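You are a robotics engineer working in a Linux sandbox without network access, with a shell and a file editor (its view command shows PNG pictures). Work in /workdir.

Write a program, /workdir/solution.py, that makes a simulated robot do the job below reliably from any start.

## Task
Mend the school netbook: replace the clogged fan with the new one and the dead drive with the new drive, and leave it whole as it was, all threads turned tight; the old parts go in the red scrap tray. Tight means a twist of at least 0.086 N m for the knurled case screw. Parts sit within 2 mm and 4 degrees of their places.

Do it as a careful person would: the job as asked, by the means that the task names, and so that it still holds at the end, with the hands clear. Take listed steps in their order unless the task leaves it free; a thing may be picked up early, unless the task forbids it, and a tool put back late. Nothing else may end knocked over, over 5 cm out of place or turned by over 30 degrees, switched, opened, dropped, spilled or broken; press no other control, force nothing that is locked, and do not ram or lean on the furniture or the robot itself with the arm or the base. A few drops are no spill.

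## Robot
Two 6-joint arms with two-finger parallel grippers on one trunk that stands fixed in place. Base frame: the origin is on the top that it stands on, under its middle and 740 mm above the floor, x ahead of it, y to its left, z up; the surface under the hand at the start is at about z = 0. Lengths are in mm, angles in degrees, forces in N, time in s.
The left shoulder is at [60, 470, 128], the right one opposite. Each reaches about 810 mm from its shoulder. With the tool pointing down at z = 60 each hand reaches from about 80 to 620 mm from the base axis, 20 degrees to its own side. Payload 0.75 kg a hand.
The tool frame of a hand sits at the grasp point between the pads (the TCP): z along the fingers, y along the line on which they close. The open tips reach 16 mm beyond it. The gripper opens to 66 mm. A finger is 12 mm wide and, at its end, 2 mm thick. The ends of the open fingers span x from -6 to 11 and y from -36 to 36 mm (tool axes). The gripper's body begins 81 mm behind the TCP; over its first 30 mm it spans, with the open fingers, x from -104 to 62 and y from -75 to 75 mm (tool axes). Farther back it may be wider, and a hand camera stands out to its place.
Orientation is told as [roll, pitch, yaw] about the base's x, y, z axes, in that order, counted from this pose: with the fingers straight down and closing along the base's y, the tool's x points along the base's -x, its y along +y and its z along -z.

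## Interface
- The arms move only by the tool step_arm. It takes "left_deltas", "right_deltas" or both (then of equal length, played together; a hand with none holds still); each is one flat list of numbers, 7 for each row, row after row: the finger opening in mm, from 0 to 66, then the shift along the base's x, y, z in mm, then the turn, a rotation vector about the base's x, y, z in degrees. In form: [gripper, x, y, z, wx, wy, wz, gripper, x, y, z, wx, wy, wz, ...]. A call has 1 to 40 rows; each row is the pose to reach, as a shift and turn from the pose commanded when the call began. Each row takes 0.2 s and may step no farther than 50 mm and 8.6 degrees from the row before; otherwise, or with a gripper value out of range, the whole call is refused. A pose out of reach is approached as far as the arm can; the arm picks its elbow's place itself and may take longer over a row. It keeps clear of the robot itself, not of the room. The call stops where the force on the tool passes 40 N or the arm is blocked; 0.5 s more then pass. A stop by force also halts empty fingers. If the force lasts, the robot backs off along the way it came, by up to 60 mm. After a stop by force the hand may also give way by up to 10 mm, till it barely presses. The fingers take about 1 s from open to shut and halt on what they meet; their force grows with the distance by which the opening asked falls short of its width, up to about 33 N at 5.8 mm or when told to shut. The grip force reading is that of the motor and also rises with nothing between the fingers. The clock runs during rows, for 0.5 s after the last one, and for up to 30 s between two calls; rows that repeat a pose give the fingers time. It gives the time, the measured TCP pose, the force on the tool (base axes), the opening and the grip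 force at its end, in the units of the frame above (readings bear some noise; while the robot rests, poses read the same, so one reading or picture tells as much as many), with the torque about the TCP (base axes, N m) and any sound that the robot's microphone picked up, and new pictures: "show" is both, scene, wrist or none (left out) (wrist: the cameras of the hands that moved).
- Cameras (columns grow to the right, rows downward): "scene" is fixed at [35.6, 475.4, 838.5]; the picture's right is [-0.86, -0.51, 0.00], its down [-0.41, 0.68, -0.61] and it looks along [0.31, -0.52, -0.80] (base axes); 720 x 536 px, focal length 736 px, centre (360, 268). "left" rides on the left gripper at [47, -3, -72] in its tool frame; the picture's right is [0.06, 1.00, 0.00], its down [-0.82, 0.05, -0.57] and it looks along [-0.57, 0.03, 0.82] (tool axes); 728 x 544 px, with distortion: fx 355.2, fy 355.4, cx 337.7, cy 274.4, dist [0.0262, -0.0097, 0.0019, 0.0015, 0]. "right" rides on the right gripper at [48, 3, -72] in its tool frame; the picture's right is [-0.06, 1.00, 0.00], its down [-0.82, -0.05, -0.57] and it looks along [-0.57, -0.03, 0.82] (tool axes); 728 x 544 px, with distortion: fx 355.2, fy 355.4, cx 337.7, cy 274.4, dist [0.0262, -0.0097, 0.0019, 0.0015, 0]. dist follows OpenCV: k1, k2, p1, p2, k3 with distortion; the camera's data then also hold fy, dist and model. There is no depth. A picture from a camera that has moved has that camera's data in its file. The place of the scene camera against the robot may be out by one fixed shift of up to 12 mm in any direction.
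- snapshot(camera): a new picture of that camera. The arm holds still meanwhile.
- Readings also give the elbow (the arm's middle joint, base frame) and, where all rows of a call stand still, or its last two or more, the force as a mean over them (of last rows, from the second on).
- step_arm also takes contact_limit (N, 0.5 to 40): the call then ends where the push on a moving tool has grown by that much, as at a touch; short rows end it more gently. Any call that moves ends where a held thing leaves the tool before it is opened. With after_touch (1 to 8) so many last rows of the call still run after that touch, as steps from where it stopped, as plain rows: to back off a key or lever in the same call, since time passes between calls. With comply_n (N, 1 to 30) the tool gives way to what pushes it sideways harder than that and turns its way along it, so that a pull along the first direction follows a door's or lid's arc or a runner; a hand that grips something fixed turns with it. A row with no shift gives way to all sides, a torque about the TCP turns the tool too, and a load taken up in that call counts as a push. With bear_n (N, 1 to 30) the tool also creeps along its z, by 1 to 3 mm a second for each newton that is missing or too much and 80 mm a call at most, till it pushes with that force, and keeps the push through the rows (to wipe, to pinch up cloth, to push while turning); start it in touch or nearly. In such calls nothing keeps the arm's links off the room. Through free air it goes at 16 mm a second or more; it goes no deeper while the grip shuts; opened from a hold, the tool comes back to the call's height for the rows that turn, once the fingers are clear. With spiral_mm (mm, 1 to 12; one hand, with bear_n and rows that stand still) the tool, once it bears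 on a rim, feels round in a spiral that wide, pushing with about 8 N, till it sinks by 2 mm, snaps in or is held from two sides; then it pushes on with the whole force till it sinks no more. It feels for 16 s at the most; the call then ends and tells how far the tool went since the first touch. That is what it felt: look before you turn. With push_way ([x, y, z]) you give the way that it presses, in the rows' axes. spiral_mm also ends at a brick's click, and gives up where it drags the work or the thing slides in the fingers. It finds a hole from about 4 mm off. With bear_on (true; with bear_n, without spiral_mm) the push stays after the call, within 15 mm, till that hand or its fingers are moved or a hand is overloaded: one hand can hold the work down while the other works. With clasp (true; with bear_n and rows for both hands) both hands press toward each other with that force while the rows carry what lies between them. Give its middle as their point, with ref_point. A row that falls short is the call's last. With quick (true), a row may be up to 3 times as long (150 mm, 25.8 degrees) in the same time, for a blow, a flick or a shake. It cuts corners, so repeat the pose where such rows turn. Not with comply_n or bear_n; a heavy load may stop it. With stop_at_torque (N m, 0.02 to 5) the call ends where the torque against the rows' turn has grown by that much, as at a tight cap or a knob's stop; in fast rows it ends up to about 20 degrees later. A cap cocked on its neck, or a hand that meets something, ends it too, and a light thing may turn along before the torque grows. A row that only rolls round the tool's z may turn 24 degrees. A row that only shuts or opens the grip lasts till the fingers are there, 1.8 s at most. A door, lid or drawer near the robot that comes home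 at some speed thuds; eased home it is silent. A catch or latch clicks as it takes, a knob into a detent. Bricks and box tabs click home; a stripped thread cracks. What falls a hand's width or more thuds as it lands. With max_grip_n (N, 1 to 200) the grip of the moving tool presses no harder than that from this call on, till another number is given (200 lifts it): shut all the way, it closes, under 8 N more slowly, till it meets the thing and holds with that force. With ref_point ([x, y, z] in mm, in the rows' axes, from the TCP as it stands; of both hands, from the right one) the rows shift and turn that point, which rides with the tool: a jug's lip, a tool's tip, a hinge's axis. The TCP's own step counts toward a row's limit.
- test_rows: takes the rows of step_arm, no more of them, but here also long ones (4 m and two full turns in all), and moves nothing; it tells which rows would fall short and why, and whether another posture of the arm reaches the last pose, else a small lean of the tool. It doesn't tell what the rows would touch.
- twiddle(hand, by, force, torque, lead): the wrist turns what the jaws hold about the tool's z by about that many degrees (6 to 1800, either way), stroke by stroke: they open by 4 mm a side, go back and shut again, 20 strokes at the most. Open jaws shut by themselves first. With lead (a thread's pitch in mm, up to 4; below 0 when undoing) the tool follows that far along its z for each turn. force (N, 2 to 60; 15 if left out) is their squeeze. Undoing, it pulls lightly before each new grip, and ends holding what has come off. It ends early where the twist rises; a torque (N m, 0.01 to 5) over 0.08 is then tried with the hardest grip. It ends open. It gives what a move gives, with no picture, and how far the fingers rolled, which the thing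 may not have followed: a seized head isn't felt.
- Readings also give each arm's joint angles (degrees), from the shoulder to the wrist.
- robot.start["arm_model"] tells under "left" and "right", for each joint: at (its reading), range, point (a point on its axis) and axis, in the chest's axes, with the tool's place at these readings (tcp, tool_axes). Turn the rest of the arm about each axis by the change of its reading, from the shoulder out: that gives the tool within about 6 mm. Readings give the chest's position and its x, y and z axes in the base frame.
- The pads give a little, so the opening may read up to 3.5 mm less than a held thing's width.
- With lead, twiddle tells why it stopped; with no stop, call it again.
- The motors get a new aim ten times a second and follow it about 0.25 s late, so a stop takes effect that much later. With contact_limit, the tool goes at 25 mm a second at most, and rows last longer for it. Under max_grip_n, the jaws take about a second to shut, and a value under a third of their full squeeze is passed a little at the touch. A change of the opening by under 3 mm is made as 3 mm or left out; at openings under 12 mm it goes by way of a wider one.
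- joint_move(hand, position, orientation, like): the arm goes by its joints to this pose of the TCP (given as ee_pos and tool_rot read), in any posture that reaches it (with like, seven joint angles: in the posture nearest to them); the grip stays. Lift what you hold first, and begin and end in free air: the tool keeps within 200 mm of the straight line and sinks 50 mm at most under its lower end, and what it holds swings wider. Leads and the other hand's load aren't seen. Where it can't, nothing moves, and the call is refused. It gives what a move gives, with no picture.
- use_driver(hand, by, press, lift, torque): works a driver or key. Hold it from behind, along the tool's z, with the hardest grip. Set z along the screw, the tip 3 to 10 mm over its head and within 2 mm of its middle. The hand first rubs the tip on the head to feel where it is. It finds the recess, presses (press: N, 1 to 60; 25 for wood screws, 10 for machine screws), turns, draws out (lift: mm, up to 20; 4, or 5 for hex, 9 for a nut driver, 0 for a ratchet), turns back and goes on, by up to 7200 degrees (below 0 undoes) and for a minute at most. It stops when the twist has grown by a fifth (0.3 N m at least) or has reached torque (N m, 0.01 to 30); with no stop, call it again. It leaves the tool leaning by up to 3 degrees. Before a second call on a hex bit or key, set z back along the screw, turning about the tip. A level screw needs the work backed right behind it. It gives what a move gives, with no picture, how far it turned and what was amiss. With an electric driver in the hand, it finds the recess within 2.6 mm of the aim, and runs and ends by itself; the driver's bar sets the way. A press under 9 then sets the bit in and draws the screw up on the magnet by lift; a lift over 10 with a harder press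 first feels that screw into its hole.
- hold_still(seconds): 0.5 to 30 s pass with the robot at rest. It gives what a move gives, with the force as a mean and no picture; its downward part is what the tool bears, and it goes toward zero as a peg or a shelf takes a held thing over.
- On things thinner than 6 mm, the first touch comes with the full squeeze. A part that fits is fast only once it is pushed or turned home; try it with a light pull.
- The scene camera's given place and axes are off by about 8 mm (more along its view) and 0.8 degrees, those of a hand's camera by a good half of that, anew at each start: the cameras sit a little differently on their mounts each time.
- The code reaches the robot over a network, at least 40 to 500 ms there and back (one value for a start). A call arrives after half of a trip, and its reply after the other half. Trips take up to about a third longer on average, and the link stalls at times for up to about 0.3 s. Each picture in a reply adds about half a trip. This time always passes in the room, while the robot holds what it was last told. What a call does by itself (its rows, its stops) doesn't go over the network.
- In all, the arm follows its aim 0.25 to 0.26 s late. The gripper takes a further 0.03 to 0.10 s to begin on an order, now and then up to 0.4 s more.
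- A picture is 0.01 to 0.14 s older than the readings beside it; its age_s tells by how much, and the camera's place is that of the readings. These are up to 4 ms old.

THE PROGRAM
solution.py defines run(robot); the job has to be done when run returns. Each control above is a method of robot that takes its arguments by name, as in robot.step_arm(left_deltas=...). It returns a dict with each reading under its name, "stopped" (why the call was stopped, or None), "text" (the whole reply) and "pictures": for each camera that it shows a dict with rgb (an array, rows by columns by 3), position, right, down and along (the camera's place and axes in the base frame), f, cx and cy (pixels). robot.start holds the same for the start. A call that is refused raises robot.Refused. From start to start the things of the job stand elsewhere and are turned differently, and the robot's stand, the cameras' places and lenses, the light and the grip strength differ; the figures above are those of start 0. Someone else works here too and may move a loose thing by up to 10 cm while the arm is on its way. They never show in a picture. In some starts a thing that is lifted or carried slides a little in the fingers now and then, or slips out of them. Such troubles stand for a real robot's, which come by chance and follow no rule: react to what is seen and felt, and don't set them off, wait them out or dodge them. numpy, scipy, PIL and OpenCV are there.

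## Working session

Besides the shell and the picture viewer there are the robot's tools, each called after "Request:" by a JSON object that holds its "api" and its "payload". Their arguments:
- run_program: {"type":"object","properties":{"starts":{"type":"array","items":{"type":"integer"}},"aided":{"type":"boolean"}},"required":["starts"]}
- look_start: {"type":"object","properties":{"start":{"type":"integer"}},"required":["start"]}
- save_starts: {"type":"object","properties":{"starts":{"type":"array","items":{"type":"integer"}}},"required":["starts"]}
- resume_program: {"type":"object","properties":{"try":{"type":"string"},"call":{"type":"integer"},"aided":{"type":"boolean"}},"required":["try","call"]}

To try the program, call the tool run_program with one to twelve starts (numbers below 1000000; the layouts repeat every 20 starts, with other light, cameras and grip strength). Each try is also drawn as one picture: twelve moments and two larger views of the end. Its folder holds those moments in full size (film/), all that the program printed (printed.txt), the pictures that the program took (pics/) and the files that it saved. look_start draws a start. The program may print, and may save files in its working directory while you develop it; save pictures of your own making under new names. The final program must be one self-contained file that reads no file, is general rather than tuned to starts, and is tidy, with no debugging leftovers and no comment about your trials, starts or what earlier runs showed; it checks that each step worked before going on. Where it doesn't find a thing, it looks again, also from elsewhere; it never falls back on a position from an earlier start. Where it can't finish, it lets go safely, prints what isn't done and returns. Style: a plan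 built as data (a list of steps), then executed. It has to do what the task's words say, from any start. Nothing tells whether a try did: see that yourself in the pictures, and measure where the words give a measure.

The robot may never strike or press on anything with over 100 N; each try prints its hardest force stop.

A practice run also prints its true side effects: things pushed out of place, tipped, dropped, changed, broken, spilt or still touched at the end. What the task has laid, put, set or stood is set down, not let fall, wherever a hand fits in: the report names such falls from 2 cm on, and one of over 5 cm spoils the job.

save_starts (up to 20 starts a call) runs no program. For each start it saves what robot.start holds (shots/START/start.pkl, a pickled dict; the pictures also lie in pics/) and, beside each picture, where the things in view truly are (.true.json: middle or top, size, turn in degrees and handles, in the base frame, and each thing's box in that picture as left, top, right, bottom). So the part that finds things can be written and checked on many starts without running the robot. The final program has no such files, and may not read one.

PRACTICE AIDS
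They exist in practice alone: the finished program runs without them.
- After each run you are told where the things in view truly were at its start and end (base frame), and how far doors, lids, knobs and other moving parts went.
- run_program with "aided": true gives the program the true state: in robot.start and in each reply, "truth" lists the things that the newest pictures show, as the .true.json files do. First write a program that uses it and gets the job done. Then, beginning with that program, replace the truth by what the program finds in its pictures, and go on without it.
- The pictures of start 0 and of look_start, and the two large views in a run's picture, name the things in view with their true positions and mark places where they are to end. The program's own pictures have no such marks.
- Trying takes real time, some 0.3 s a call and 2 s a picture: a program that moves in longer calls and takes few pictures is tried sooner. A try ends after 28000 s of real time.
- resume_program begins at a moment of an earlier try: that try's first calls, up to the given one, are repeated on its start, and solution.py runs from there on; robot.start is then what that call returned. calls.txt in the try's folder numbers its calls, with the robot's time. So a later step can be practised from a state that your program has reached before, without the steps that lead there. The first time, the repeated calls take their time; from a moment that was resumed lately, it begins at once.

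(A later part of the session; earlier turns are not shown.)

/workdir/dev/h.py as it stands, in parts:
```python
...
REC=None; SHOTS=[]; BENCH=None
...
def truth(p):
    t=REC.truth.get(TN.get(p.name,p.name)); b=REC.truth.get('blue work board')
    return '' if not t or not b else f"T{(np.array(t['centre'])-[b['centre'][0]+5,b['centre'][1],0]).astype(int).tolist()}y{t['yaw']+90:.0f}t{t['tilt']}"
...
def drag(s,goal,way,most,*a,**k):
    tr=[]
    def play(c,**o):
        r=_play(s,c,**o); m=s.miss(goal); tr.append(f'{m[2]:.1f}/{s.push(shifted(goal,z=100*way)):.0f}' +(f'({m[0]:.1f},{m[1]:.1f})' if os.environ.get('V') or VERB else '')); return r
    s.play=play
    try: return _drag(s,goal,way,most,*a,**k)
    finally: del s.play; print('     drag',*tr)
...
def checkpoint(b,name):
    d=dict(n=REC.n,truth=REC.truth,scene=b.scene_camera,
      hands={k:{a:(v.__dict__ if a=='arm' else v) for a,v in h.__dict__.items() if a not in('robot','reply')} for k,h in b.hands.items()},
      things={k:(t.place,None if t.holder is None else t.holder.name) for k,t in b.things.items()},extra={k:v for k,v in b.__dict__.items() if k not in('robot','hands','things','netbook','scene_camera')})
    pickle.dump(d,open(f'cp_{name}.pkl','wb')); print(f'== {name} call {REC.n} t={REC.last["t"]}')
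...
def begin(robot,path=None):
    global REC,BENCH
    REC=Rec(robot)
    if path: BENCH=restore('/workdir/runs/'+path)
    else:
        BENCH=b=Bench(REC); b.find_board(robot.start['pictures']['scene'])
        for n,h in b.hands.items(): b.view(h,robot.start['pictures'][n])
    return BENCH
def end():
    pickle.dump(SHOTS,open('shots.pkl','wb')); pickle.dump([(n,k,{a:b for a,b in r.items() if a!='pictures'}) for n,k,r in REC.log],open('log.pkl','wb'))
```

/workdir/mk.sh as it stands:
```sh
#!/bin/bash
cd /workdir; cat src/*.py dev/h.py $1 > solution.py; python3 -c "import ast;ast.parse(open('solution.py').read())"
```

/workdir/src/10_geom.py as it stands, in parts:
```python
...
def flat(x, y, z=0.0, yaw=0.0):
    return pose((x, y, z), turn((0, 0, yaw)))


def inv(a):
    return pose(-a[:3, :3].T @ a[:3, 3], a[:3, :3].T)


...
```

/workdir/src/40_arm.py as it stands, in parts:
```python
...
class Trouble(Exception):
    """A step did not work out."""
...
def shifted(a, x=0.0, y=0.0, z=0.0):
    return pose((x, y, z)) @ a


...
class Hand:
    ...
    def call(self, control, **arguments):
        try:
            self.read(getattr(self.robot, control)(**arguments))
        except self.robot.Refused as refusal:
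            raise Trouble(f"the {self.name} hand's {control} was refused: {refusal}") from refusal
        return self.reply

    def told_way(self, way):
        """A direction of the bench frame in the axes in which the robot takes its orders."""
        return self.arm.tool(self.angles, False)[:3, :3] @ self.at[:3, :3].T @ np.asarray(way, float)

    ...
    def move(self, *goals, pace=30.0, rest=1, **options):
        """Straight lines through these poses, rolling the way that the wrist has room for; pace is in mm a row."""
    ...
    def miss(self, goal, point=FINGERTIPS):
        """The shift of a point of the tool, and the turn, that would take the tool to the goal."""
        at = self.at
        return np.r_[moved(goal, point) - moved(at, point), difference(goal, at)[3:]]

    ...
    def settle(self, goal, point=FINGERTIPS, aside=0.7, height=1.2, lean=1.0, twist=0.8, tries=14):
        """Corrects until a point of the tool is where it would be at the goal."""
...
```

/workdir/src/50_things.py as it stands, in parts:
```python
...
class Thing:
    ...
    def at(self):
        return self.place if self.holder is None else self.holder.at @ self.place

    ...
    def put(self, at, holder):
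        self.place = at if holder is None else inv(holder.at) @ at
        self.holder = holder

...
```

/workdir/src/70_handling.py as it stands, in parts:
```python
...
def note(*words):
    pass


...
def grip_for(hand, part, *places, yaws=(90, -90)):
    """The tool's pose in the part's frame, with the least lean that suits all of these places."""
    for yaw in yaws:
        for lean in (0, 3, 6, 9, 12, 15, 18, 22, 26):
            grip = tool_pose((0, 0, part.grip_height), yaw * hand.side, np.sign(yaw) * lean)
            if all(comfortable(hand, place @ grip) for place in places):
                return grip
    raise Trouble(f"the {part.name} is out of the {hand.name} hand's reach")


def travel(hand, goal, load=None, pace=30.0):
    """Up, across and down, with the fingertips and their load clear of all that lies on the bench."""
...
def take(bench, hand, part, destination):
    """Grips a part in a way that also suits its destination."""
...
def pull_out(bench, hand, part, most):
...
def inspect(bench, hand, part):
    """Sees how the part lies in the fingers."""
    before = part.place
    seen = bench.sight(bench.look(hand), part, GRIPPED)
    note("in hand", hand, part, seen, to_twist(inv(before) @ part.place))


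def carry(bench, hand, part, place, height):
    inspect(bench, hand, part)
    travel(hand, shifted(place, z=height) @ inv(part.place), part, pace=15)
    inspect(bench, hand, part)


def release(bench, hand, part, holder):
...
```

View /workdir/start0/pics/000_scene.png

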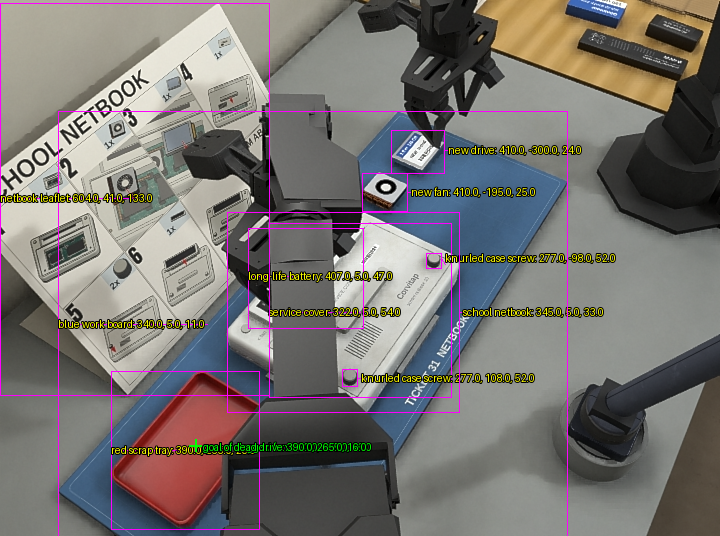

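```bash
cd /workdir && cat > dev/q1.py <<'E'
import pickle,sys,numpy as np
run=sys.argv[1]; a,b=int(sys.argv[2]),int(sys.argv[3]); n0=int(sys.argv[4]) if len(sys.argv)>4 else 0
L=pickle.load(open(f'runs/{run}/log.pkl','rb'))
for i,(n,k,r) in enumerate(L):
    if a<=i+n0<=b:
        tr=[(t['name'][:9],t.get('centre'),t.get('tilt')) for t in r.get('truth',[]) if 'screw' in t['name'] or 'cover' in t['name']]
        print(i+n0,n,r.get('t'),r.get('right_ee_pos'),r.get('right_width'),r.get('heard'),tr)
E
python3 dev/q1.py 013_start3 515 545 309; cat runs/014_start3/printed.txt | cut -c1-260 | head -60
```

```text
515 snapshot None None None None [('service c', [276.0, -311.0, 19.0], 0), ('knurled c', [232.0, -208.0, 22.0], 0), ('knurled c', [232.0, -415.0, 22.0], 0)]
516 step_arm 813.5 [324.3, -89.6, 90.6] 61.8 None [('service c', [276.0, -311.0, 19.0], 0), ('knurled c', [232.0, -208.0, 22.0], 0), ('knurled c', [232.0, -415.0, 22.0], 0)]
517 snapshot None None None None [('service c', [276.0, -311.0, 19.0], 0), ('knurled c', [232.0, -208.0, 22.0], 0), ('knurled c', [232.0, -415.0, 22.0], 0)]
518 step_arm 815.6 [324.6, -89.6, 91.0] 35.9 None [('service c', [276.0, -311.0, 19.0], 0), ('knurled c', [232.0, -208.0, 22.0], 0), ('knurled c', [232.0, -415.0, 22.0], 0)]
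519 step_arm 818.8 [276.8, -316.9, 74.0] 35.9 None [('service c', [276.0, -311.0, 19.0], 0), ('knurled c', [232.0, -208.0, 22.0], 0), ('knurled c', [232.0, -415.0, 22.0], 0)]
520 snapshot None None None None [('service c', [276.0, -311.0, 19.0], 0), ('knurled c', [232.0, -208.0, 22.0], 0), ('knurled c', [232.0, -415.0, 22.0], 0)]
521 step_arm 821.4 [275.9, -319.2, 45.8] 35.9 None [('service c', [276.0, -311.0, 19.0], 0), ('knurled c', [232.0, -208.0, 22.0], 0), ('knurled c', [232.0, -415.0, 22.0], 0)]
522 snapshot None None None None [('service c', [276.0, -311.0, 19.0], 0), ('knurled c', [232.0, -208.0, 22.0], 0), ('knurled c', [232.0, -415.0, 22.0], 0)]
523 step_arm 823.0 [275.7, -318.3, 46.9] 35.9 None [('service c', [276.0, -311.0, 19.0], 0), ('knurled c', [232.0, -208.0, 22.0], 0), ('knurled c', [232.0, -415.0, 22.0], 0)]
524 step_arm 824.6 [274.5, -319.0, 32.4] 35.9 None [('service c', [276.0, -311.0, 19.0], 0), ('knurled c', [232.0, -208.0, 22.0], 0), ('knurled c', [232.0, -415.0, 22.0], 0)]
525 step_arm 825.8 [275.9, -318.1, 33.4] 35.9 None [('service c', [276.0, -311.0, 19.0], 0), ('knurled c', [232.0, -208.0, 22.0], 0), ('knurled c', [232.0, -415.0, 22.0], 0)]
526 snapshot None None None None [('service c', [276.0, -311.0, 19.0], 0), ('knurled c', [232.0, -208.0, 22.0], 0), ('knurled c', [232.0, -415.0, 22.0], 0)]
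527 step_arm 827.5 [276.8, -318.5, 33.3] 35.9 None [('service c', [276.0, -311.0, 19.0], 0), ('knurled c', [232.0, -208.0, 22.0], 0), ('knurled c', [232.0, -415.0, 22.0], 0)]
528 step_arm 829.1 [276.1, -317.8, 33.3] 15.1 None [('service c', [277.0, -311.0, 19.0], 0), ('knurled c', [232.0, -208.0, 22.0], 0), ('knurled c', [232.0, -415.0, 22.0], 0)]
529 step_arm 830.7 [274.4, -318.8, 43.7] 15.1 None [('service c', [275.0, -312.0, 29.0], 0), ('knurled c', [232.0, -208.0, 26.0], 0), ('knurled c', [233.0, -414.0, 27.0], 0)]
530 snapshot None None None None [('service c', [276.0, -312.0, 29.0], 0), ('knurled c', [232.0, -208.0, 26.0], 0), ('knurled c', [233.0, -414.0, 27.0], 0)]
531 step_arm 837.1 [320.6, -61.5, 82.9] 15.1 None [('service c', [318.0, -49.0, 67.0], 1), ('knurled c', [275.0, 55.0, 63.0], 1), ('knurled c', [275.0, -151.0, 66.0], 1)]
532 snapshot None None None None [('service c', [318.0, -49.0, 67.0], 1), ('knurled c', [275.0, 55.0, 63.0], 1), ('knurled c', [275.0, -151.0, 66.0], 1)]
533 step_arm 839.0 [322.0, -57.6, 75.1] 15.1 None [('service c', [320.0, -45.0, 60.0], 1), ('knurled c', [293.0, 262.0, 21.0], 90), ('knurled c', [363.0, -533.0, 18.0], 66)]
534 snapshot None None None None [('service c', [320.0, -45.0, 60.0], 1), ('knurled c', [303.0, 337.0, 21.0], 90), ('knurled c', [322.0, -625.0, 14.0], 153)]
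535 snapshot None None None None [('service c', [320.0, -45.0, 59.0], 1), ('knurled c', [384.0, 436.0, 9.0], 90), ('knurled c', [318.0, -625.0, 10.0], 180)]
536 step_arm 841.0 [324.6, -56.8, 72.1] 15.1 thud [('service c', [323.0, -44.0, 57.0], 1), ('knurled c', [552.0, 560.0, -617.0], 75), ('knurled c', [318.0, -625.0, 10.0], 180)]
537 step_arm 842.2 [324.1, -57.4, 71.7] 15.1 thud [('service c', [322.0, -45.0, 56.0], 1), ('knurled c', [616.0, 543.0, -661.0], 90), ('knurled c', [318.0, -625.0, 10.0], 180)]
538 step_arm 843.4 [324.1, -57.8, 72.5] 15.1 None [('service c', [322.0, -45.0, 57.0], 1), ('knurled c', [609.0, 547.0, -661.0], 90), ('knurled c', [318.0, -625.0, 10.0], 180)]
539 step_arm 844.6 [323.8, -57.1, 70.6] 15.1 None [('service c', [322.0, -44.0, 55.0], 1), ('knurled c', [609.0, 547.0, -661.0], 90), ('knurled c', [318.0, -625.0, 10.0], 180)]
540 step_arm 845.7 [323.8, -57.1, 69.8] 15.1 None [('service c', [321.0, -44.0, 54.0], 0), ('knurled c', [609.0, 547.0, -661.0], 90), ('knurled c', [318.0, -625.0, 10.0], 180)]
541 step_arm 846.9 [323.8, -57.1, 69.7] 15.1 None [('service c', [321.0, -44.0, 54.0], 0), ('knurled c', [609.0, 547.0, -661.0], 90), ('knurled c', [318.0, -625.0, 10.0], 180)]
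542 step_arm 848.1 [323.9, -57.0, 69.7] 15.1 None [('service c', [322.0, -44.0, 54.0], 0), ('knurled c', [609.0, 547.0, -661.0], 90), ('knurled c', [318.0, -625.0, 10.0], 180)]
543 step_arm 849.4 [324.1, -56.8, 69.7] 15.1 None [('service c', [322.0, -44.0, 54.0], 0), ('knurled c', [609.0, 547.0, -661.0], 90), ('knurled c', [318.0, -625.0, 10.0], 180)]
544 step_arm 850.6 [324.3, -56.6, 69.7] 15.1 None [('service c', [322.0, -44.0, 54.0], 0), ('knurled c', [609.0, 547.0, -661.0], 90), ('knurled c', [318.0, -625.0, 10.0], 180)]
545 snapshot None None None None [('service c', [322.0, -44.0, 54.0], 0), ('knurled c', [609.0, 547.0, -661.0], 90), ('knurled c', [318.0, -625.0, 10.0], 180)]
[628] at R w 30.0 right screw [ -68.7 -102.1   46.3   -0.6   -0.2    0.2] T[155, -631, 8]y180t149
[630] stroke R w 30.0 right screw [ -68.7 -102.1   46.3   -0.6   -0.2    0.2] T[155, -631, 8]y180t149 False [-1.5  0.5  0.4  0.1  0.1  0.1]
[634] stroke R w 30.0 right screw [ -68.7 -102.1   46.3   -0.6   -0.2    0.2] T[155, -631, 8]y180t149 False [ 0.5  3.2  2.2  0.5 -0.4  0.1]
[647] stroke R w 30.0 right screw [ -68.7 -102.1   46.3   -0.6   -0.2    0.2] T[155, -631, 8]y180t149 False [ 0.1  1.2 -0.6 -0.2 -0.3  0.3]
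[651] stroke R w 30.0 right screw [ -68.7 -102.1   46.3   -0.6   -0.2    0.2] T[155, -631, 8]y180t149 False [-1.2 -0.1 -0.0 -0.4  0.4  0.1]
[655] stroke R w 30.0 right screw [ -68.7 -102.1   46.3   -0.6   -0.2    0.2] T[155, -631, 8]y180t149 False [ 1.5 -1.1 -0.1 -0.6 -0.0 -0.6]
[660] stroke R w 30.0 right screw [ -68.7 -102.1   46.3   -0.6   -0.2    0.2] T[155, -631, 8]y180t149 False [1.5 2.1 1.2 0.0 0.1 0.5]
[665] stroke R w 30.0 right screw [ -68.7 -102.1   46.3   -0.6   -0.2    0.2] T[155, -631, 8]y180t149 False [-1.2 -0.6  0.1  0.1  0.1 -0.2]
[673] stroke R w 30.0 right screw [ -68.7 -102.1   46.3   -0.6   -0.2    0.2] T[155, -631, 8]y180t149 False [-0.6 -0.2 -0.3  0.3  0.1  0.6]
[675] stroke R w 30.0 right screw [ -68.7 -102.1   46.3   -0.6   -0.2    0.2] T[155, -631, 8]y180t149 False [-0.2  0.2  0.1  0.4 -0.0  0.8]
[677] stroke R w 30.0 right screw [ -68.7 -102.1   46.3   -0.6   -0.2    0.2] T[155, -631, 8]y180t149 False [-0.4 -0.4  0.2  0.2  0.0  0.6]
== rnear call 677 t=1098.1
8:7.4/-0.134 11:10.4/-0.077 14:13.4/-0.069 17:16.5/-0.137 20:19.2/-0.139 23:22.6/-0.073 26:25.3/-0.145 29:28.3/-0.133 32:31.3/-0.13 35:34.1/-0.146 38:37.1/-0.131 41:40.3/-0.131 44:43.1/-0.129 47:46.3/-0.14 50:48.9/-0.133 53:52.2/-0.097 56:55.3/-0.127 59:58.2/-
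[753] end R w 0.0 right screw [ -68.7 -102.1   46.3   -0.6   -0.2    0.2] T[155, -631, 8]y180t149
[769] at L w 30.0 left screw [-68.4 103.4  46.5   0.0   0.0   0.4] T[-68, 103, 56]y31t0
[771] stroke L w 30.2 left screw [-68.3 103.4  45.7   0.1   0.0   0.4] T[-68, 103, 55]y73t0 True [-0.9  0.3 -0.8 -0.1  0.1  0.6]
[775] stroke L w 30.2 left screw [-68.4 103.4  45.1   0.1  -0.0   0.4] T[-68, 103, 55]y115t0 True [ 0.6  0.7  0.4 -0.2 -0.0 -0.5]
[783] stroke L w 30.2 left screw [-68.3 103.5  44.2   0.1  -0.0   0.4] T[-68, 103, 54]y154t0 True [ 0.1 -0.2 -0.1 -0.5  0.0  0.4]
[785] stroke L w 30.5 left screw [-68.3 103.6  43.5   0.2  -0.0   0.4] T[-68, 103, 54]y195t0 True [-1.7 -1.4 -0.1 -0.4  0.3  0.6]
[789] stroke L w 30.0 left screw [-68.4 103.6  43.0   0.2  -0.1   0.4] T[-68, 103, 53]y237t0 True [-0.0 -0.5 -0.3 -0.4  0.1 -0.9]
[791] stroke L w 30.2 left screw [-68.4 103.8  42.2   0.2  -0.1   0.4] T[-68, 103, 52]y-83t0 True [ 1.0  1.0 -1.1 -0.0 -0.1 -0.9]
== lnear call 793 t=1289.5
12.700000000000045 ['t: 1302.2', 'fingers rolled: 300.0', 'strokes: 2']
[794] end L w 27.5 left screw [-68.4 103.8  42.2   0.2  -0.1   0.4] T[-69, 103, 52]y38t0
```

```bash
cd /workdir && python3 - <<'E'
import json
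d=json.load(open('shots/3/pics/000_scene.true.json')) if __import__('os').path.exists('shots/3/pics/000_scene.true.json') else None
print(json.dumps(d)[:4000] if d else __import__('os').listdir('shots/3'))
E
```

```text
{"time_s": 0.0, "things": [{"name": "new fan", "centre": [410.0, -245.0, 25.0], "size": [52.0, 50.0, 10.0], "yaw": -90.0, "tilt": 0, "foot_top_z": [20.0, 30.0], "box": [516, 233, 557, 259]}, {"name": "new drive", "centre": [410.0, -350.0, 24.0], "size": [78.0, 54.0, 8.0], "yaw": -90.0, "tilt": 0, "foot_top_z": [20.0, 28.0], "box": [582, 251, 597, 270]}, {"name": "service cover", "centre": [321.0, -45.0, 54.0], "size": [235.0, 128.0, 14.0], "yaw": -90.0, "tilt": 0, "foot_top_z": [47.0, 61.0], "box": [285, 194, 479, 326]}, {"name": "knurled case screw", "centre": [277.0, 58.0, 52.0], "size": [18.0, 18.0, 19.0], "yaw": -90.0, "tilt": 0, "foot_top_z": [42.0, 61.0], "box": [291, 263, 305, 278]}, {"name": "knurled case screw", "centre": [277.0, -148.0, 52.0], "size": [18.0, 18.0, 19.0], "yaw": -90.0, "tilt": 0, "foot_top_z": [42.0, 61.0], "box": [444, 301, 458, 316]}, {"name": "long-life battery", "centre": [407.0, -45.0, 47.0], "size": [189.0, 54.0, 30.0], "yaw": -90.0, "tilt": 0, "foot_top_z": [32.0, 62.0], "box": [325, 162, 470, 233]}, {"name": "clogged fan", "centre": [320.0, 5.0, 41.0], "size": [52.0, 50.0, 10.0], "yaw": -90.0, "tilt": 0, "foot_top_z": [36.0, 46.0], "box": [324, 258, 362, 274]}, {"name": "scrap tray", "top": [390.0, 215.0, 16.0], "size": [154.0, 104.0], "yaw": -90.0}, {"name": "red scrap tray", "centre": [390.0, 215.0, 23.0], "size": [160.0, 110.0, 22.0], "yaw": -90.0, "tilt": 0, "foot_top_z": [12.0, 34.0], "box": [148, 150, 277, 222]}, {"name": "school netbook", "centre": [345.0, -45.0, 33.0], "size": [266.0, 200.0, 41.0], "yaw": -90.0,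 "tilt": 0, "foot_top_z": [12.0, 53.0], "box": [275, 156, 497, 338]}, {"name": "blue work board", "centre": [340.0, -45.0, 11.0], "size": [760.0, 300.0, 22.0], "yaw": -90.0, "tilt": 0, "foot_top_z": [0.0, 22.0], "box": [90, 126, 673, 429]}, {"name": "netbook leaflet", "centre": [610.0, -70.0, 133.0], "size": [420.0, 193.0, 265.0], "yaw": -90.0, "tilt": 0, "foot_top_z": [0.0, 265.0], "box": [291, 0, 652, 174]}]}
```

```bash
cd /workdir && cat > dev/y4.py <<'E'
def st():
    r=REC.last; return ' '.join(f"{t['name'][:2]}{(np.array(t['centre'])-[345,-45,0]).astype(int).tolist()}t{t['tilt']}" for t in r['truth'] if 'screw' in t['name'] or 'cover' in t['name']).replace(', ',',')
def gone():
    return any(t['tilt']>30 for t in REC.last['truth'] if 'screw' in t['name'])
def run(robot):
    b=begin(robot,'013_start3/cp_newdrive.pkl'); L,R=b.hands['left'],b.hands['right']; T=b.things
    try:
        p=T['cover']; seat=b.netbook.at@p.seat
        take(b,R,p,seat); R.move(shifted(R.at,z=12),pace=4); inspect(b,R,p)
        travel(R,shifted(seat,z=22)@inv(p.place),p,pace=15); inspect(b,R,p); REC.snapshot(camera='scene'); checkpoint(b,'hover')
        o=p.place[:3,3]
        for off in((0,0),(0,0),(.8,0),(0,.8),(-1.5,0),(0,-1.5),(2.5,0),(0,2.5)):
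            goal=b.netbook.at@p.seat@flat(*off)@inv(p.place)
            ok=R.settle(shifted(goal,z=10),o,aside=.5,height=1,lean=.5,twist=.3); print('off',off,ok,R.miss(shifted(goal,z=10),o),st())
            for z in(7,5,3.5,2,0,-1):
                R.move(shifted(goal,z=z),pace=1); print('   ',REC.n,z,R.miss(goal,o),st())
                if gone(): return
            R.move(shifted(goal,z=12),pace=2); print('   up',st())
            if gone(): return
    finally: end()
E
./mk.sh dev/y4.py
```

```text
(no output)
```

Request:
{"api": "resume_program", "payload": {"try": "013_start3", "call": 515, "aided": true}}

```text
start 3: the program ran to its end; ended at 853 s after 31 calls; force stops 0; side effects: nbk cover is still touched; picture: runs/015_start3/film.png
truly, at the start (base frame, mm): new fan middle [410.0, -245.0, 25.0], turned -90.0 degrees; new drive middle [410.0, -350.0, 24.0], turned -90.0 degrees; service cover middle [321.0, -45.0, 54.0], turned -90.0 degrees; knurled case screw middle [277.0, 58.0, 52.0], turned -90.0 degrees; knurled case screw middle [277.0, -148.0, 52.0], turned -90.0 degrees; long-life battery middle [407.0, -45.0, 47.0], turned -90.0 degrees; clogged fan middle [320.0, 5.0, 41.0], turned -90.0 degrees; scrap tray top [390.0, 215.0, 16.0], turned -90.0 degrees; red scrap tray middle [390.0, 215.0, 23.0], turned -90.0 degrees; school netbook middle [345.0, -45.0, 33.0], turned -90.0 degrees; blue work board middle [340.0, -45.0, 11.0], turned -90.0 degrees; netbook leaflet middle [610.0, -70.0, 133.0], turned -90.0 degrees
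truly, at the end (base frame, mm): new fan middle [321.0, 7.0, 41.0], turned -90.0 degrees; new drive middle [321.0, -82.0, 40.0], turned -90.0 degrees; service cover middle [322.0, -45.0, 58.0], turned -91.0 degrees; knurled case screw middle [118.0, -199.0, 39.0], turned 113.0 degrees; knurled case screw middle [277.0, -147.0, 56.0], turned -69.0 degrees; long-life battery middle [118.0, -173.0, 15.0], turned -70.0 degrees; clogged fan middle [391.0, 256.0, 21.0], turned -90.0 degrees; dead drive middle [390.0, 181.0, 20.0], turned -90.0 degrees; scrap tray top [391.0, 215.0, 16.0], turned -90.0 degrees; school netbook middle [345.0, -44.0, 33.0], turned -90.0 degrees; blue work board middle [340.0, -44.0, 11.0], turned -90.0 degrees; red scrap tray middle [391.0, 215.0, 23.0], turned -90.0 degrees; netbook leaflet middle [610.0, -70.0, 133.0], turned -90.0 degrees
   no fix #0
   no fix #1
   no fix #2
[529] before grip R w 35.9 cover [ -68.5 -265.5   11.5   -0.2   -0.0    0.4] T[-69, -267, 19]y0t0 [-0.5  0.9  0.8  0.3  0.3  0.1]
[530] gripped R w 15.1 cover [ -68.5 -265.5   11.5   -0.2   -0.0    0.4] T[-69, -267, 19]y0t0 [0.3 0.6 0.7 0.3 0.1 0.3]
   no fix #3
[532] in hand R w 15.1 cover [ -69.9 -266.5   23.3   -0.3    0.0    0.5] T[-70, -268, 31]y0t0 True [-0.4 -0.2 -0.2  0.0  0.1 -0.3]
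[534] in hand R w 15.1 cover [-27.8  -1.5  61.9  -0.8   0.7  -0.1] T[-28, -2, 70]y0t1 True [-0.0 -0.0 -0.1 -0.0  0.0  0.0]
== hover call 535 t=837.1
off (0, 0) True [-0.4 -0.4 -0.5 -0.1 -0.2  0.1] se[-23,1,66]t0 kn[-66,105,64]t0 kn[-67,-101,63]t0
    544 7 [-0.7 -0.7 -7.0 -0.4  0.1  0.1] se[-23,1,62]t1 kn[-66,105,61]t1 kn[-67,-101,58]t1
    545 5 [-0.2  0.1 -6.9 -0.2 -0.1  0.1] se[-23,1,62]t0 kn[-66,104,60]t0 kn[-68,-102,59]t0
   !! [546] thud 
    546 3.5 [-0.4  1.2 -2.6  0.2  0.1  0.1] se[-23,0,58]t1 kn[-238,-127,40]t86 kn[-68,-102,56]t0
```

View /workdir/runs/015_start3/film.png

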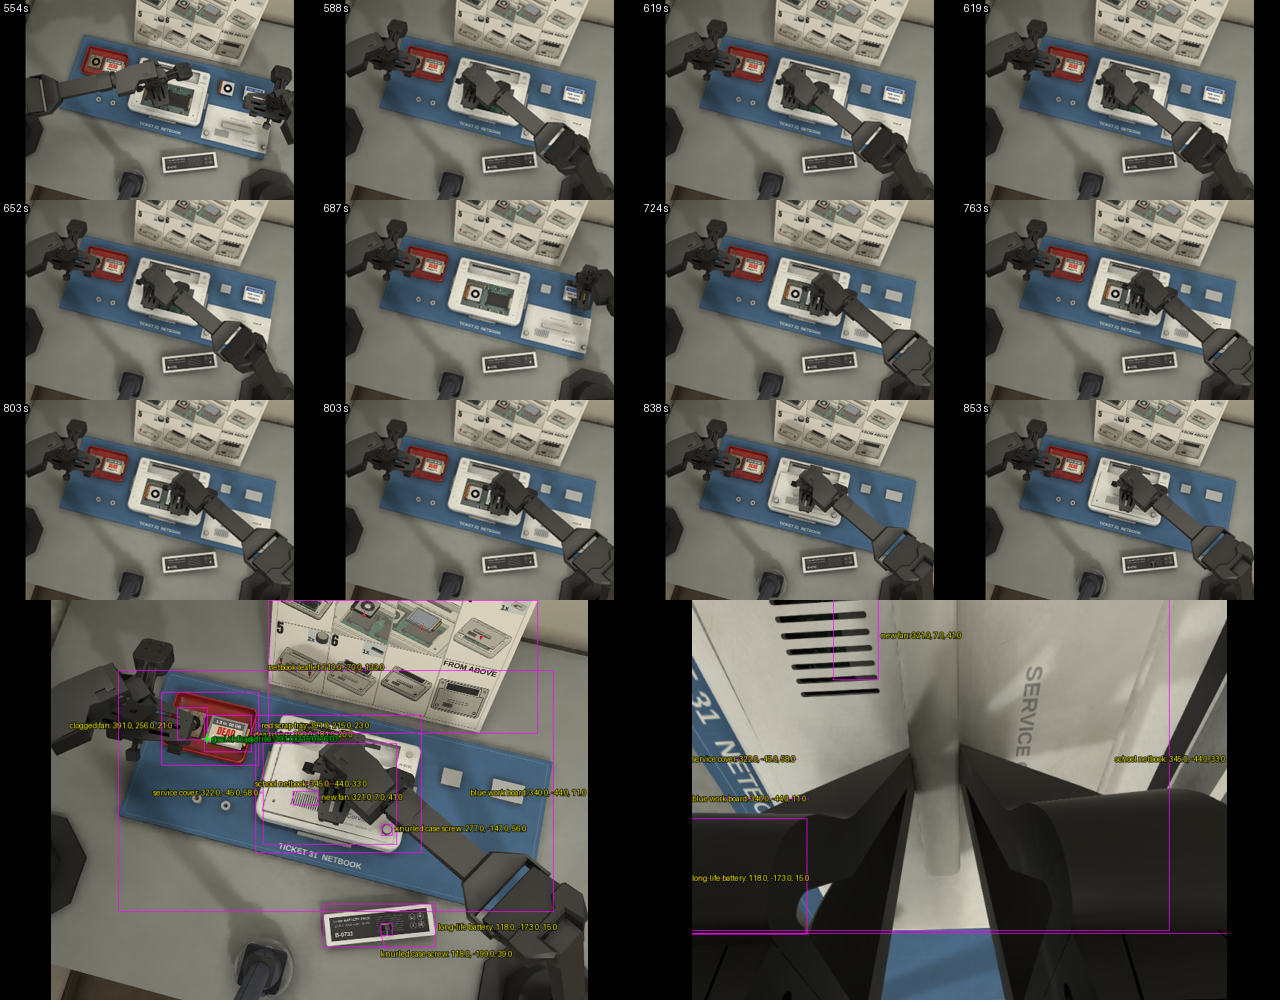

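```bash
cd /workdir
cat > dev/y5.py <<'E'
def st():
    r=REC.last; b=REC.truth['blue work board']['centre']; return ' '.join(f"{(np.array(t['centre'])-[b[0]+5,b[1],0]).astype(int).tolist()}t{t['tilt']}" for t in r['truth'] if 'screw' in t['name']).replace(', ',',')
def peg(b,h,s,place):
    carry(b,h,s,place,s.depth+10)
    o=s.place[:3,3]; goal=place@inv(s.place); n=REC.n
    h.settle(shifted(goal,z=s.depth+3),o,aside=1,height=1,lean=1,twist=3); inspect(b,h,s); o=s.place[:3,3]; goal=place@inv(s.place)
    ok=h.settle(shifted(goal,z=s.depth+1.5),o,aside=.4,height=1,lean=1,twist=3); print('  settle',ok,REC.n-n,h.miss(goal,o),st())
    h.drag(shifted(goal,z=-.5),-1,5,2.5,o); note('down',h,s,h.miss(goal,o),st())
    if h.miss(goal,o)[2]<-1.8:
        r=h.call('step_arm',**{h.name+'_deltas':[0,0,0,0,0,0,0]*2},bear_n=4,spiral_mm=3,push_way=h.told_way((0,0,-1)).tolist()); h.lead=np.zeros(6)
        print([l for l in r['text'].split('\n') if not l.startswith(('left_','right_','chest','truth'))]); note('spiral',h,s,h.miss(goal,o),st())
    inspect(b,h,s)
    if s.at[2,3]-place[2,3]>1.8: raise Trouble('not in')
    release(b,h,s,None); print(st())
def run(robot):
    global VERB
    VERB=True
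    b=begin(robot,'012_start3/cp_screws.pkl'); L,R=b.hands['left'],b.hands['right']; T=b.things
    try:
        for k in range(2):
            for n,y in(('left screw',245.1),('right screw',190.1)):
                s=T[n]; s.depth=9; place=flat(-89.9,y,13)
                s.put(flat(*s.at[:3,3]),None)
                take(b,L,s,place); pull_out(b,L,s,6); peg(b,L,s,place)
            checkpoint(b,f'held{k}')
            for n,y in(('right screw',-103),('left screw',103)):
                s=T[n]; place=b.netbook.at@flat(-68,y,46.5)
                s.put(flat(*s.at[:3,3]),None)
                take(b,L,s,place); pull_out(b,L,s,6); s.depth=3.5; peg(b,L,s,place)
            checkpoint(b,f'back{k}')
    finally: end()
E
sed -i 's/for lean in (0, 3, 6, 9, 12, 15, 18, 22, 26):/for lean in range(0, 36, 3):/' src/70_handling.py
./mk.sh dev/y5.py
```

```text
(no output)
```

Request:
{"api": "resume_program", "payload": {"try": "012_start3", "call": 181, "aided": true}}

```text
start 3: the program crashed; ended at 424 s after 40 calls; force stops 0; side effects: nbk screw1 is still touched; picture: runs/016_start3/film.png
truly, at the start (base frame, mm): new fan middle [410.0, -245.0, 25.0], turned -90.0 degrees; new drive middle [410.0, -350.0, 24.0], turned -90.0 degrees; service cover middle [321.0, -45.0, 54.0], turned -90.0 degrees; knurled case screw middle [277.0, 58.0, 52.0], turned -90.0 degrees; knurled case screw middle [277.0, -148.0, 52.0], turned -90.0 degrees; long-life battery middle [407.0, -45.0, 47.0], turned -90.0 degrees; clogged fan middle [320.0, 5.0, 41.0], turned -90.0 degrees; scrap tray top [390.0, 215.0, 16.0], turned -90.0 degrees; red scrap tray middle [390.0, 215.0, 23.0], turned -90.0 degrees; school netbook middle [345.0, -45.0, 33.0],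 turned -90.0 degrees; blue work board middle [340.0, -45.0, 11.0], turned -90.0 degrees; netbook leaflet middle [610.0, -70.0, 133.0], turned -90.0 degrees
truly, at the end (base frame, mm): new fan middle [410.0, -245.0, 25.0], turned -90.0 degrees; new drive middle [410.0, -350.0, 24.0], turned -90.0 degrees; service cover middle [321.0, -44.0, 54.0], turned -90.0 degrees; knurled case screw middle [255.0, 201.0, 24.0], turned -67.0 degrees; knurled case screw middle [276.0, -147.0, 56.0], turned -69.0 degrees; long-life battery middle [118.0, -173.0, 15.0], turned -70.0 degrees; clogged fan middle [319.0, 6.0, 41.0], turned -90.0 degrees; scrap tray top [390.0, 215.0, 16.0], turned -90.0 degrees; red scrap tray middle [390.0, 215.0, 23.0], turned -90.0 degrees; school netbook middle [344.0, -44.0, 33.0], turned -90.0 degrees; blue work board middle [340.0, -45.0, 11.0], turned -90.0 degrees; netbook leaflet middle [610.0, -70.0, 133.0], turned -90.0 degrees
[191] before grip L w 30.2 left screw [-68.4 103.2  47.3   0.0  -0.0  -0.0] T[-69, 104, 56]y24t0 [-0.4  0.2  0.4 -0.1  0.1 -0.1]
[192] gripped L w 16.5 left screw [-68.4 103.2  47.3   0.0  -0.0  -0.0] T[-69, 104, 56]y26t0 [-0.2 -1.1 -0.2 -0.4  0.0 -0.1]
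     drag 9.8/1(0.4,0.4) 6.6/3(0.4,0.4) 2.7/1(0.8,-0.0) -0.3/-1(-0.7,0.6)
[196] pulled L w 16.5 left screw [-67.7 102.7  59.5   0.2  -0.1  -0.0] T[-68, 103, 69]y26t0 True [-0.7  0.6 -0.3 -0.1  0.1  0.0]
[197] in hand L w 16.5 left screw [-67.5 102.4  59.3   0.2  -0.1  -0.0] T[-68, 103, 69]y26t0 True [ 0.2 -0.1 -0.1  0.1  0.0 -0.0]
[199] in hand L w 16.5 left screw [-90.5 243.5  31.6   1.1   0.2  -0.2] T[-91, 244, 40]y26t0 True [ 0.0  0.2  0.6  1.2 -0.0  0.0]
[204] in hand L w 16.5 left screw [-89.5 244.9  25.7  -0.4  -0.3  -0.2] T[-90, 245, 34]y25t2 True [-0.0  0.1  0.1  0.4 -0.0 -0.0]
  settle True 16 [  0.3   0.0 -10.0   0.4  -0.1   0.7] [-90,246,32]t2 [-69,-102,56]t0
     drag -6.3/-3(-0.3,-0.6) -3.9/-3(-0.4,-0.7) -3.1/1(-0.0,-0.7) -2.7/5(-0.0,-0.4)
[219] down L w 16.5 left screw [-89.9 245.5  15.2  -0.0  -0.1   0.1] T[-90, 246, 24]y25t0 [-0.0 -0.4 -2.2  0.0  0.1 -0.1] [-90,246,24]t0 [-69,-102,56]t0
['t: 423.6', "left joints allow a turn about the tool's z of: [320.0, -30.0]", 'the left tool went since the first touch: [0.3, 0.1, -0.2]']
[220] spiral L w 16.5 left screw [-89.9 245.6  15.1  -0.4   0.2  -1.4] T[-90, 246, 24]y23t0 [-0.0 -0.5 -2.1  0.4 -0.2  1.4] [-90,246,24]t0 [-69,-102,56]t0
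[221] in hand L w 16.5 left screw [-89.7 245.8  15.4   0.7   0.2  -1.4] T[-90, 246, 24]y23t0 True [ 0.0  0.2  0.4  1.1 -0.0  0.0]
Traceback (most recent call last):
  File "solution.py", line 1142, in run
    take(b,L,s,place); pull_out(b,L,s,6); peg(b,L,s,place)
                                          ~~~^^^^^^^^^^^^^
  File "solution.py", line 1131, in peg
    if s.at[2,3]-place[2,3]>1.8: raise Trouble('not in')
                                 ^^^^^^^^^^^^^^^^^^^^^^^
<run_path>.Trouble: not in
```

```bash
cd /workdir && sed -i 's/s.depth=9; place=flat(-89.9,y,13)/s.depth=7; place=flat(-89.9,y,15)/' dev/y5.py && ./mk.sh dev/y5.py
```

```text
(no output)
```

Request:
{"api": "resume_program", "payload": {"try": "012_start3", "call": 181, "aided": true}}

```text
start 3: the program crashed; ended at 591 s after 184 calls; force stops 0; side effects: nbk screw1 is still touched; picture: runs/017_start3/film.png
truly, at the start (base frame, mm): new fan middle [410.0, -245.0, 25.0], turned -90.0 degrees; new drive middle [410.0, -350.0, 24.0], turned -90.0 degrees; service cover middle [321.0, -45.0, 54.0], turned -90.0 degrees; knurled case screw middle [277.0, 58.0, 52.0], turned -90.0 degrees; knurled case screw middle [277.0, -148.0, 52.0], turned -90.0 degrees; long-life battery middle [407.0, -45.0, 47.0], turned -90.0 degrees; clogged fan middle [320.0, 5.0, 41.0], turned -90.0 degrees; scrap tray top [390.0, 215.0, 16.0], turned -90.0 degrees; red scrap tray middle [390.0, 215.0, 23.0], turned -90.0 degrees; school netbook middle [345.0, -45.0, 33.0], turned -90.0 degrees; blue work board middle [340.0, -45.0, 11.0], turned -90.0 degrees; netbook leaflet middle [610.0, -70.0, 133.0], turned -90.0 degrees
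truly, at the end (base frame, mm): new fan middle [410.0, -245.0, 25.0], turned -90.0 degrees; new drive middle [410.0, -350.0, 24.0], turned -90.0 degrees; service cover middle [320.0, -44.0, 56.0], turned -90.0 degrees; knurled case screw middle [276.0, 59.0, 59.0], turned -72.0 degrees; knurled case screw middle [276.0, -147.0, 56.0], turned -71.0 degrees; long-life battery middle [118.0, -173.0, 15.0], turned -70.0 degrees; clogged fan middle [319.0, 6.0, 43.0], turned -90.0 degrees; scrap tray top [390.0, 215.0, 16.0], turned -90.0 degrees; school netbook middle [344.0, -44.0, 34.0], turned -90.0 degrees; blue work board middle [340.0, -45.0, 11.0], turned -90.0 degrees; red scrap tray middle [390.0, 215.0, 23.0], turned -90.0 degrees; netbook leaflet middle [610.0, -70.0, 133.0], turned -90.0 degrees
.2 left screw [-90.5 245.1  15.7   0.0  -0.0   0.0] T[-91, 246, 24]y23t0 [ 0.3  0.3  0.2  0.7 -0.1  0.1]
[315] gripped L w 16.2 left screw [-90.5 245.1  15.7   0.0  -0.0   0.0] T[-91, 246, 24]y24t0 [0.1 0.4 0.2 0.7 0.0 0.1]
     drag 7.1/-0(0.1,-0.2) 3.0/-2(-0.4,-0.2) 0.8/-1(0.5,-0.5) 0.2/-1(0.5,-0.2)
[319] pulled L w 16.2 left screw [-91.1 245.4  25.5   0.1   0.1   0.0] T[-91, 246, 34]y24t0 True [ 0.5 -0.2  0.2 -0.0 -0.2 -0.0]
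[320] in hand L w 16.2 left screw [-91.2 245.3  25.5   0.7   0.1   0.0] T[-91, 246, 34]y24t0 True [-0.1  0.0  0.0  0.7 -0.0  0.0]
[322] in hand L w 16.2 left screw [-69.4 107.2  56.9   0.4   0.3  -0.2] T[-70, 108, 65]y24t1 False [ 0.0  0.0  0.0 -0.0 -0.0  0.0]
[329] in hand L w 16.2 left screw [-68.0 103.4  53.2   0.2  -0.0  -0.3] T[-68, 104, 61]y23t1 False [ 0.0  0.0  0.0 -0.0 -0.0  0.0]
  settle True 12 [ 0.1  0.3 -4.6 -0.4 -0.2 -0.5] [-69,105,60]t0 [-69,-102,56]t0
     drag -1.7/-2(-0.0,1.1) -1.6/-1(0.0,1.0) -1.6/0(0.0,1.0) -1.5/2(0.0,1.0) -1.4/3(0.0,1.0) -1.1/4(0.1,0.9) -1.1/4(0.1,0.9) -1.0/5(0.0,0.9) -1.0/6(0.0,0.9)
[343] down L w 16.2 left screw [-68.3 103.5  47.2  -0.2  -0.1  -0.4] T[-68, 104, 56]y19t0 [ 0.0  0.9 -0.5  0.2  0.1  0.2] [-68,104,56]t0 [-69,-102,56]t0
[344] in hand L w 16.2 left screw [-68.1 103.3  47.3   0.4  -0.1  -0.4] T[-68, 104, 56]y19t0 True [ 0.0 -0.0  0.1  0.5 -0.0  0.0]
[348] released L w 30.2 left screw [-68.1 103.6  47.7   0.4  -0.1  -0.4] T[-68, 104, 56]y18t0 True
[-68,104,56]t0 [-69,-102,56]t0
== back0 call 348 t=570.0
[359] before grip L w 30.2 left screw [-68.1 103.0  47.6   0.0  -0.0  -0.0] T[-68, 104, 56]y18t0 [-0.6 -0.8 -0.1 -0.2  0.4 -0.4]
[360] gripped L w 16.2 left screw [-68.1 103.0  47.6   0.0  -0.0  -0.0] T[-68, 104, 56]y19t0 [ 0.1 -0.0 -0.1  0.0  0.2 -0.4]
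     drag 9.2/3(-0.2,-0.0) 7.7/4(0.1,0.5) 7.2/5(0.1,0.5) 6.9/8(-0.0,0.5)
[364] pulled L w 16.2 left screw [-68.1 102.5  50.7   0.1  -0.0  -0.1] T[-68, 104, 59]y18t1 False [-0.0  0.5  6.9 -0.1  0.0  0.1]
Traceback (most recent call last):
  File "solution.py", line 1142, in run
    take(b,L,s,place); pull_out(b,L,s,6); peg(b,L,s,place)
                       ~~~~~~~~^^^^^^^^^
  File "solution.py", line 957, in pull_out
    raise Trouble(f"the {part.name} doesn't come out")
<run_path>.Trouble: the left screw doesn't come out
```

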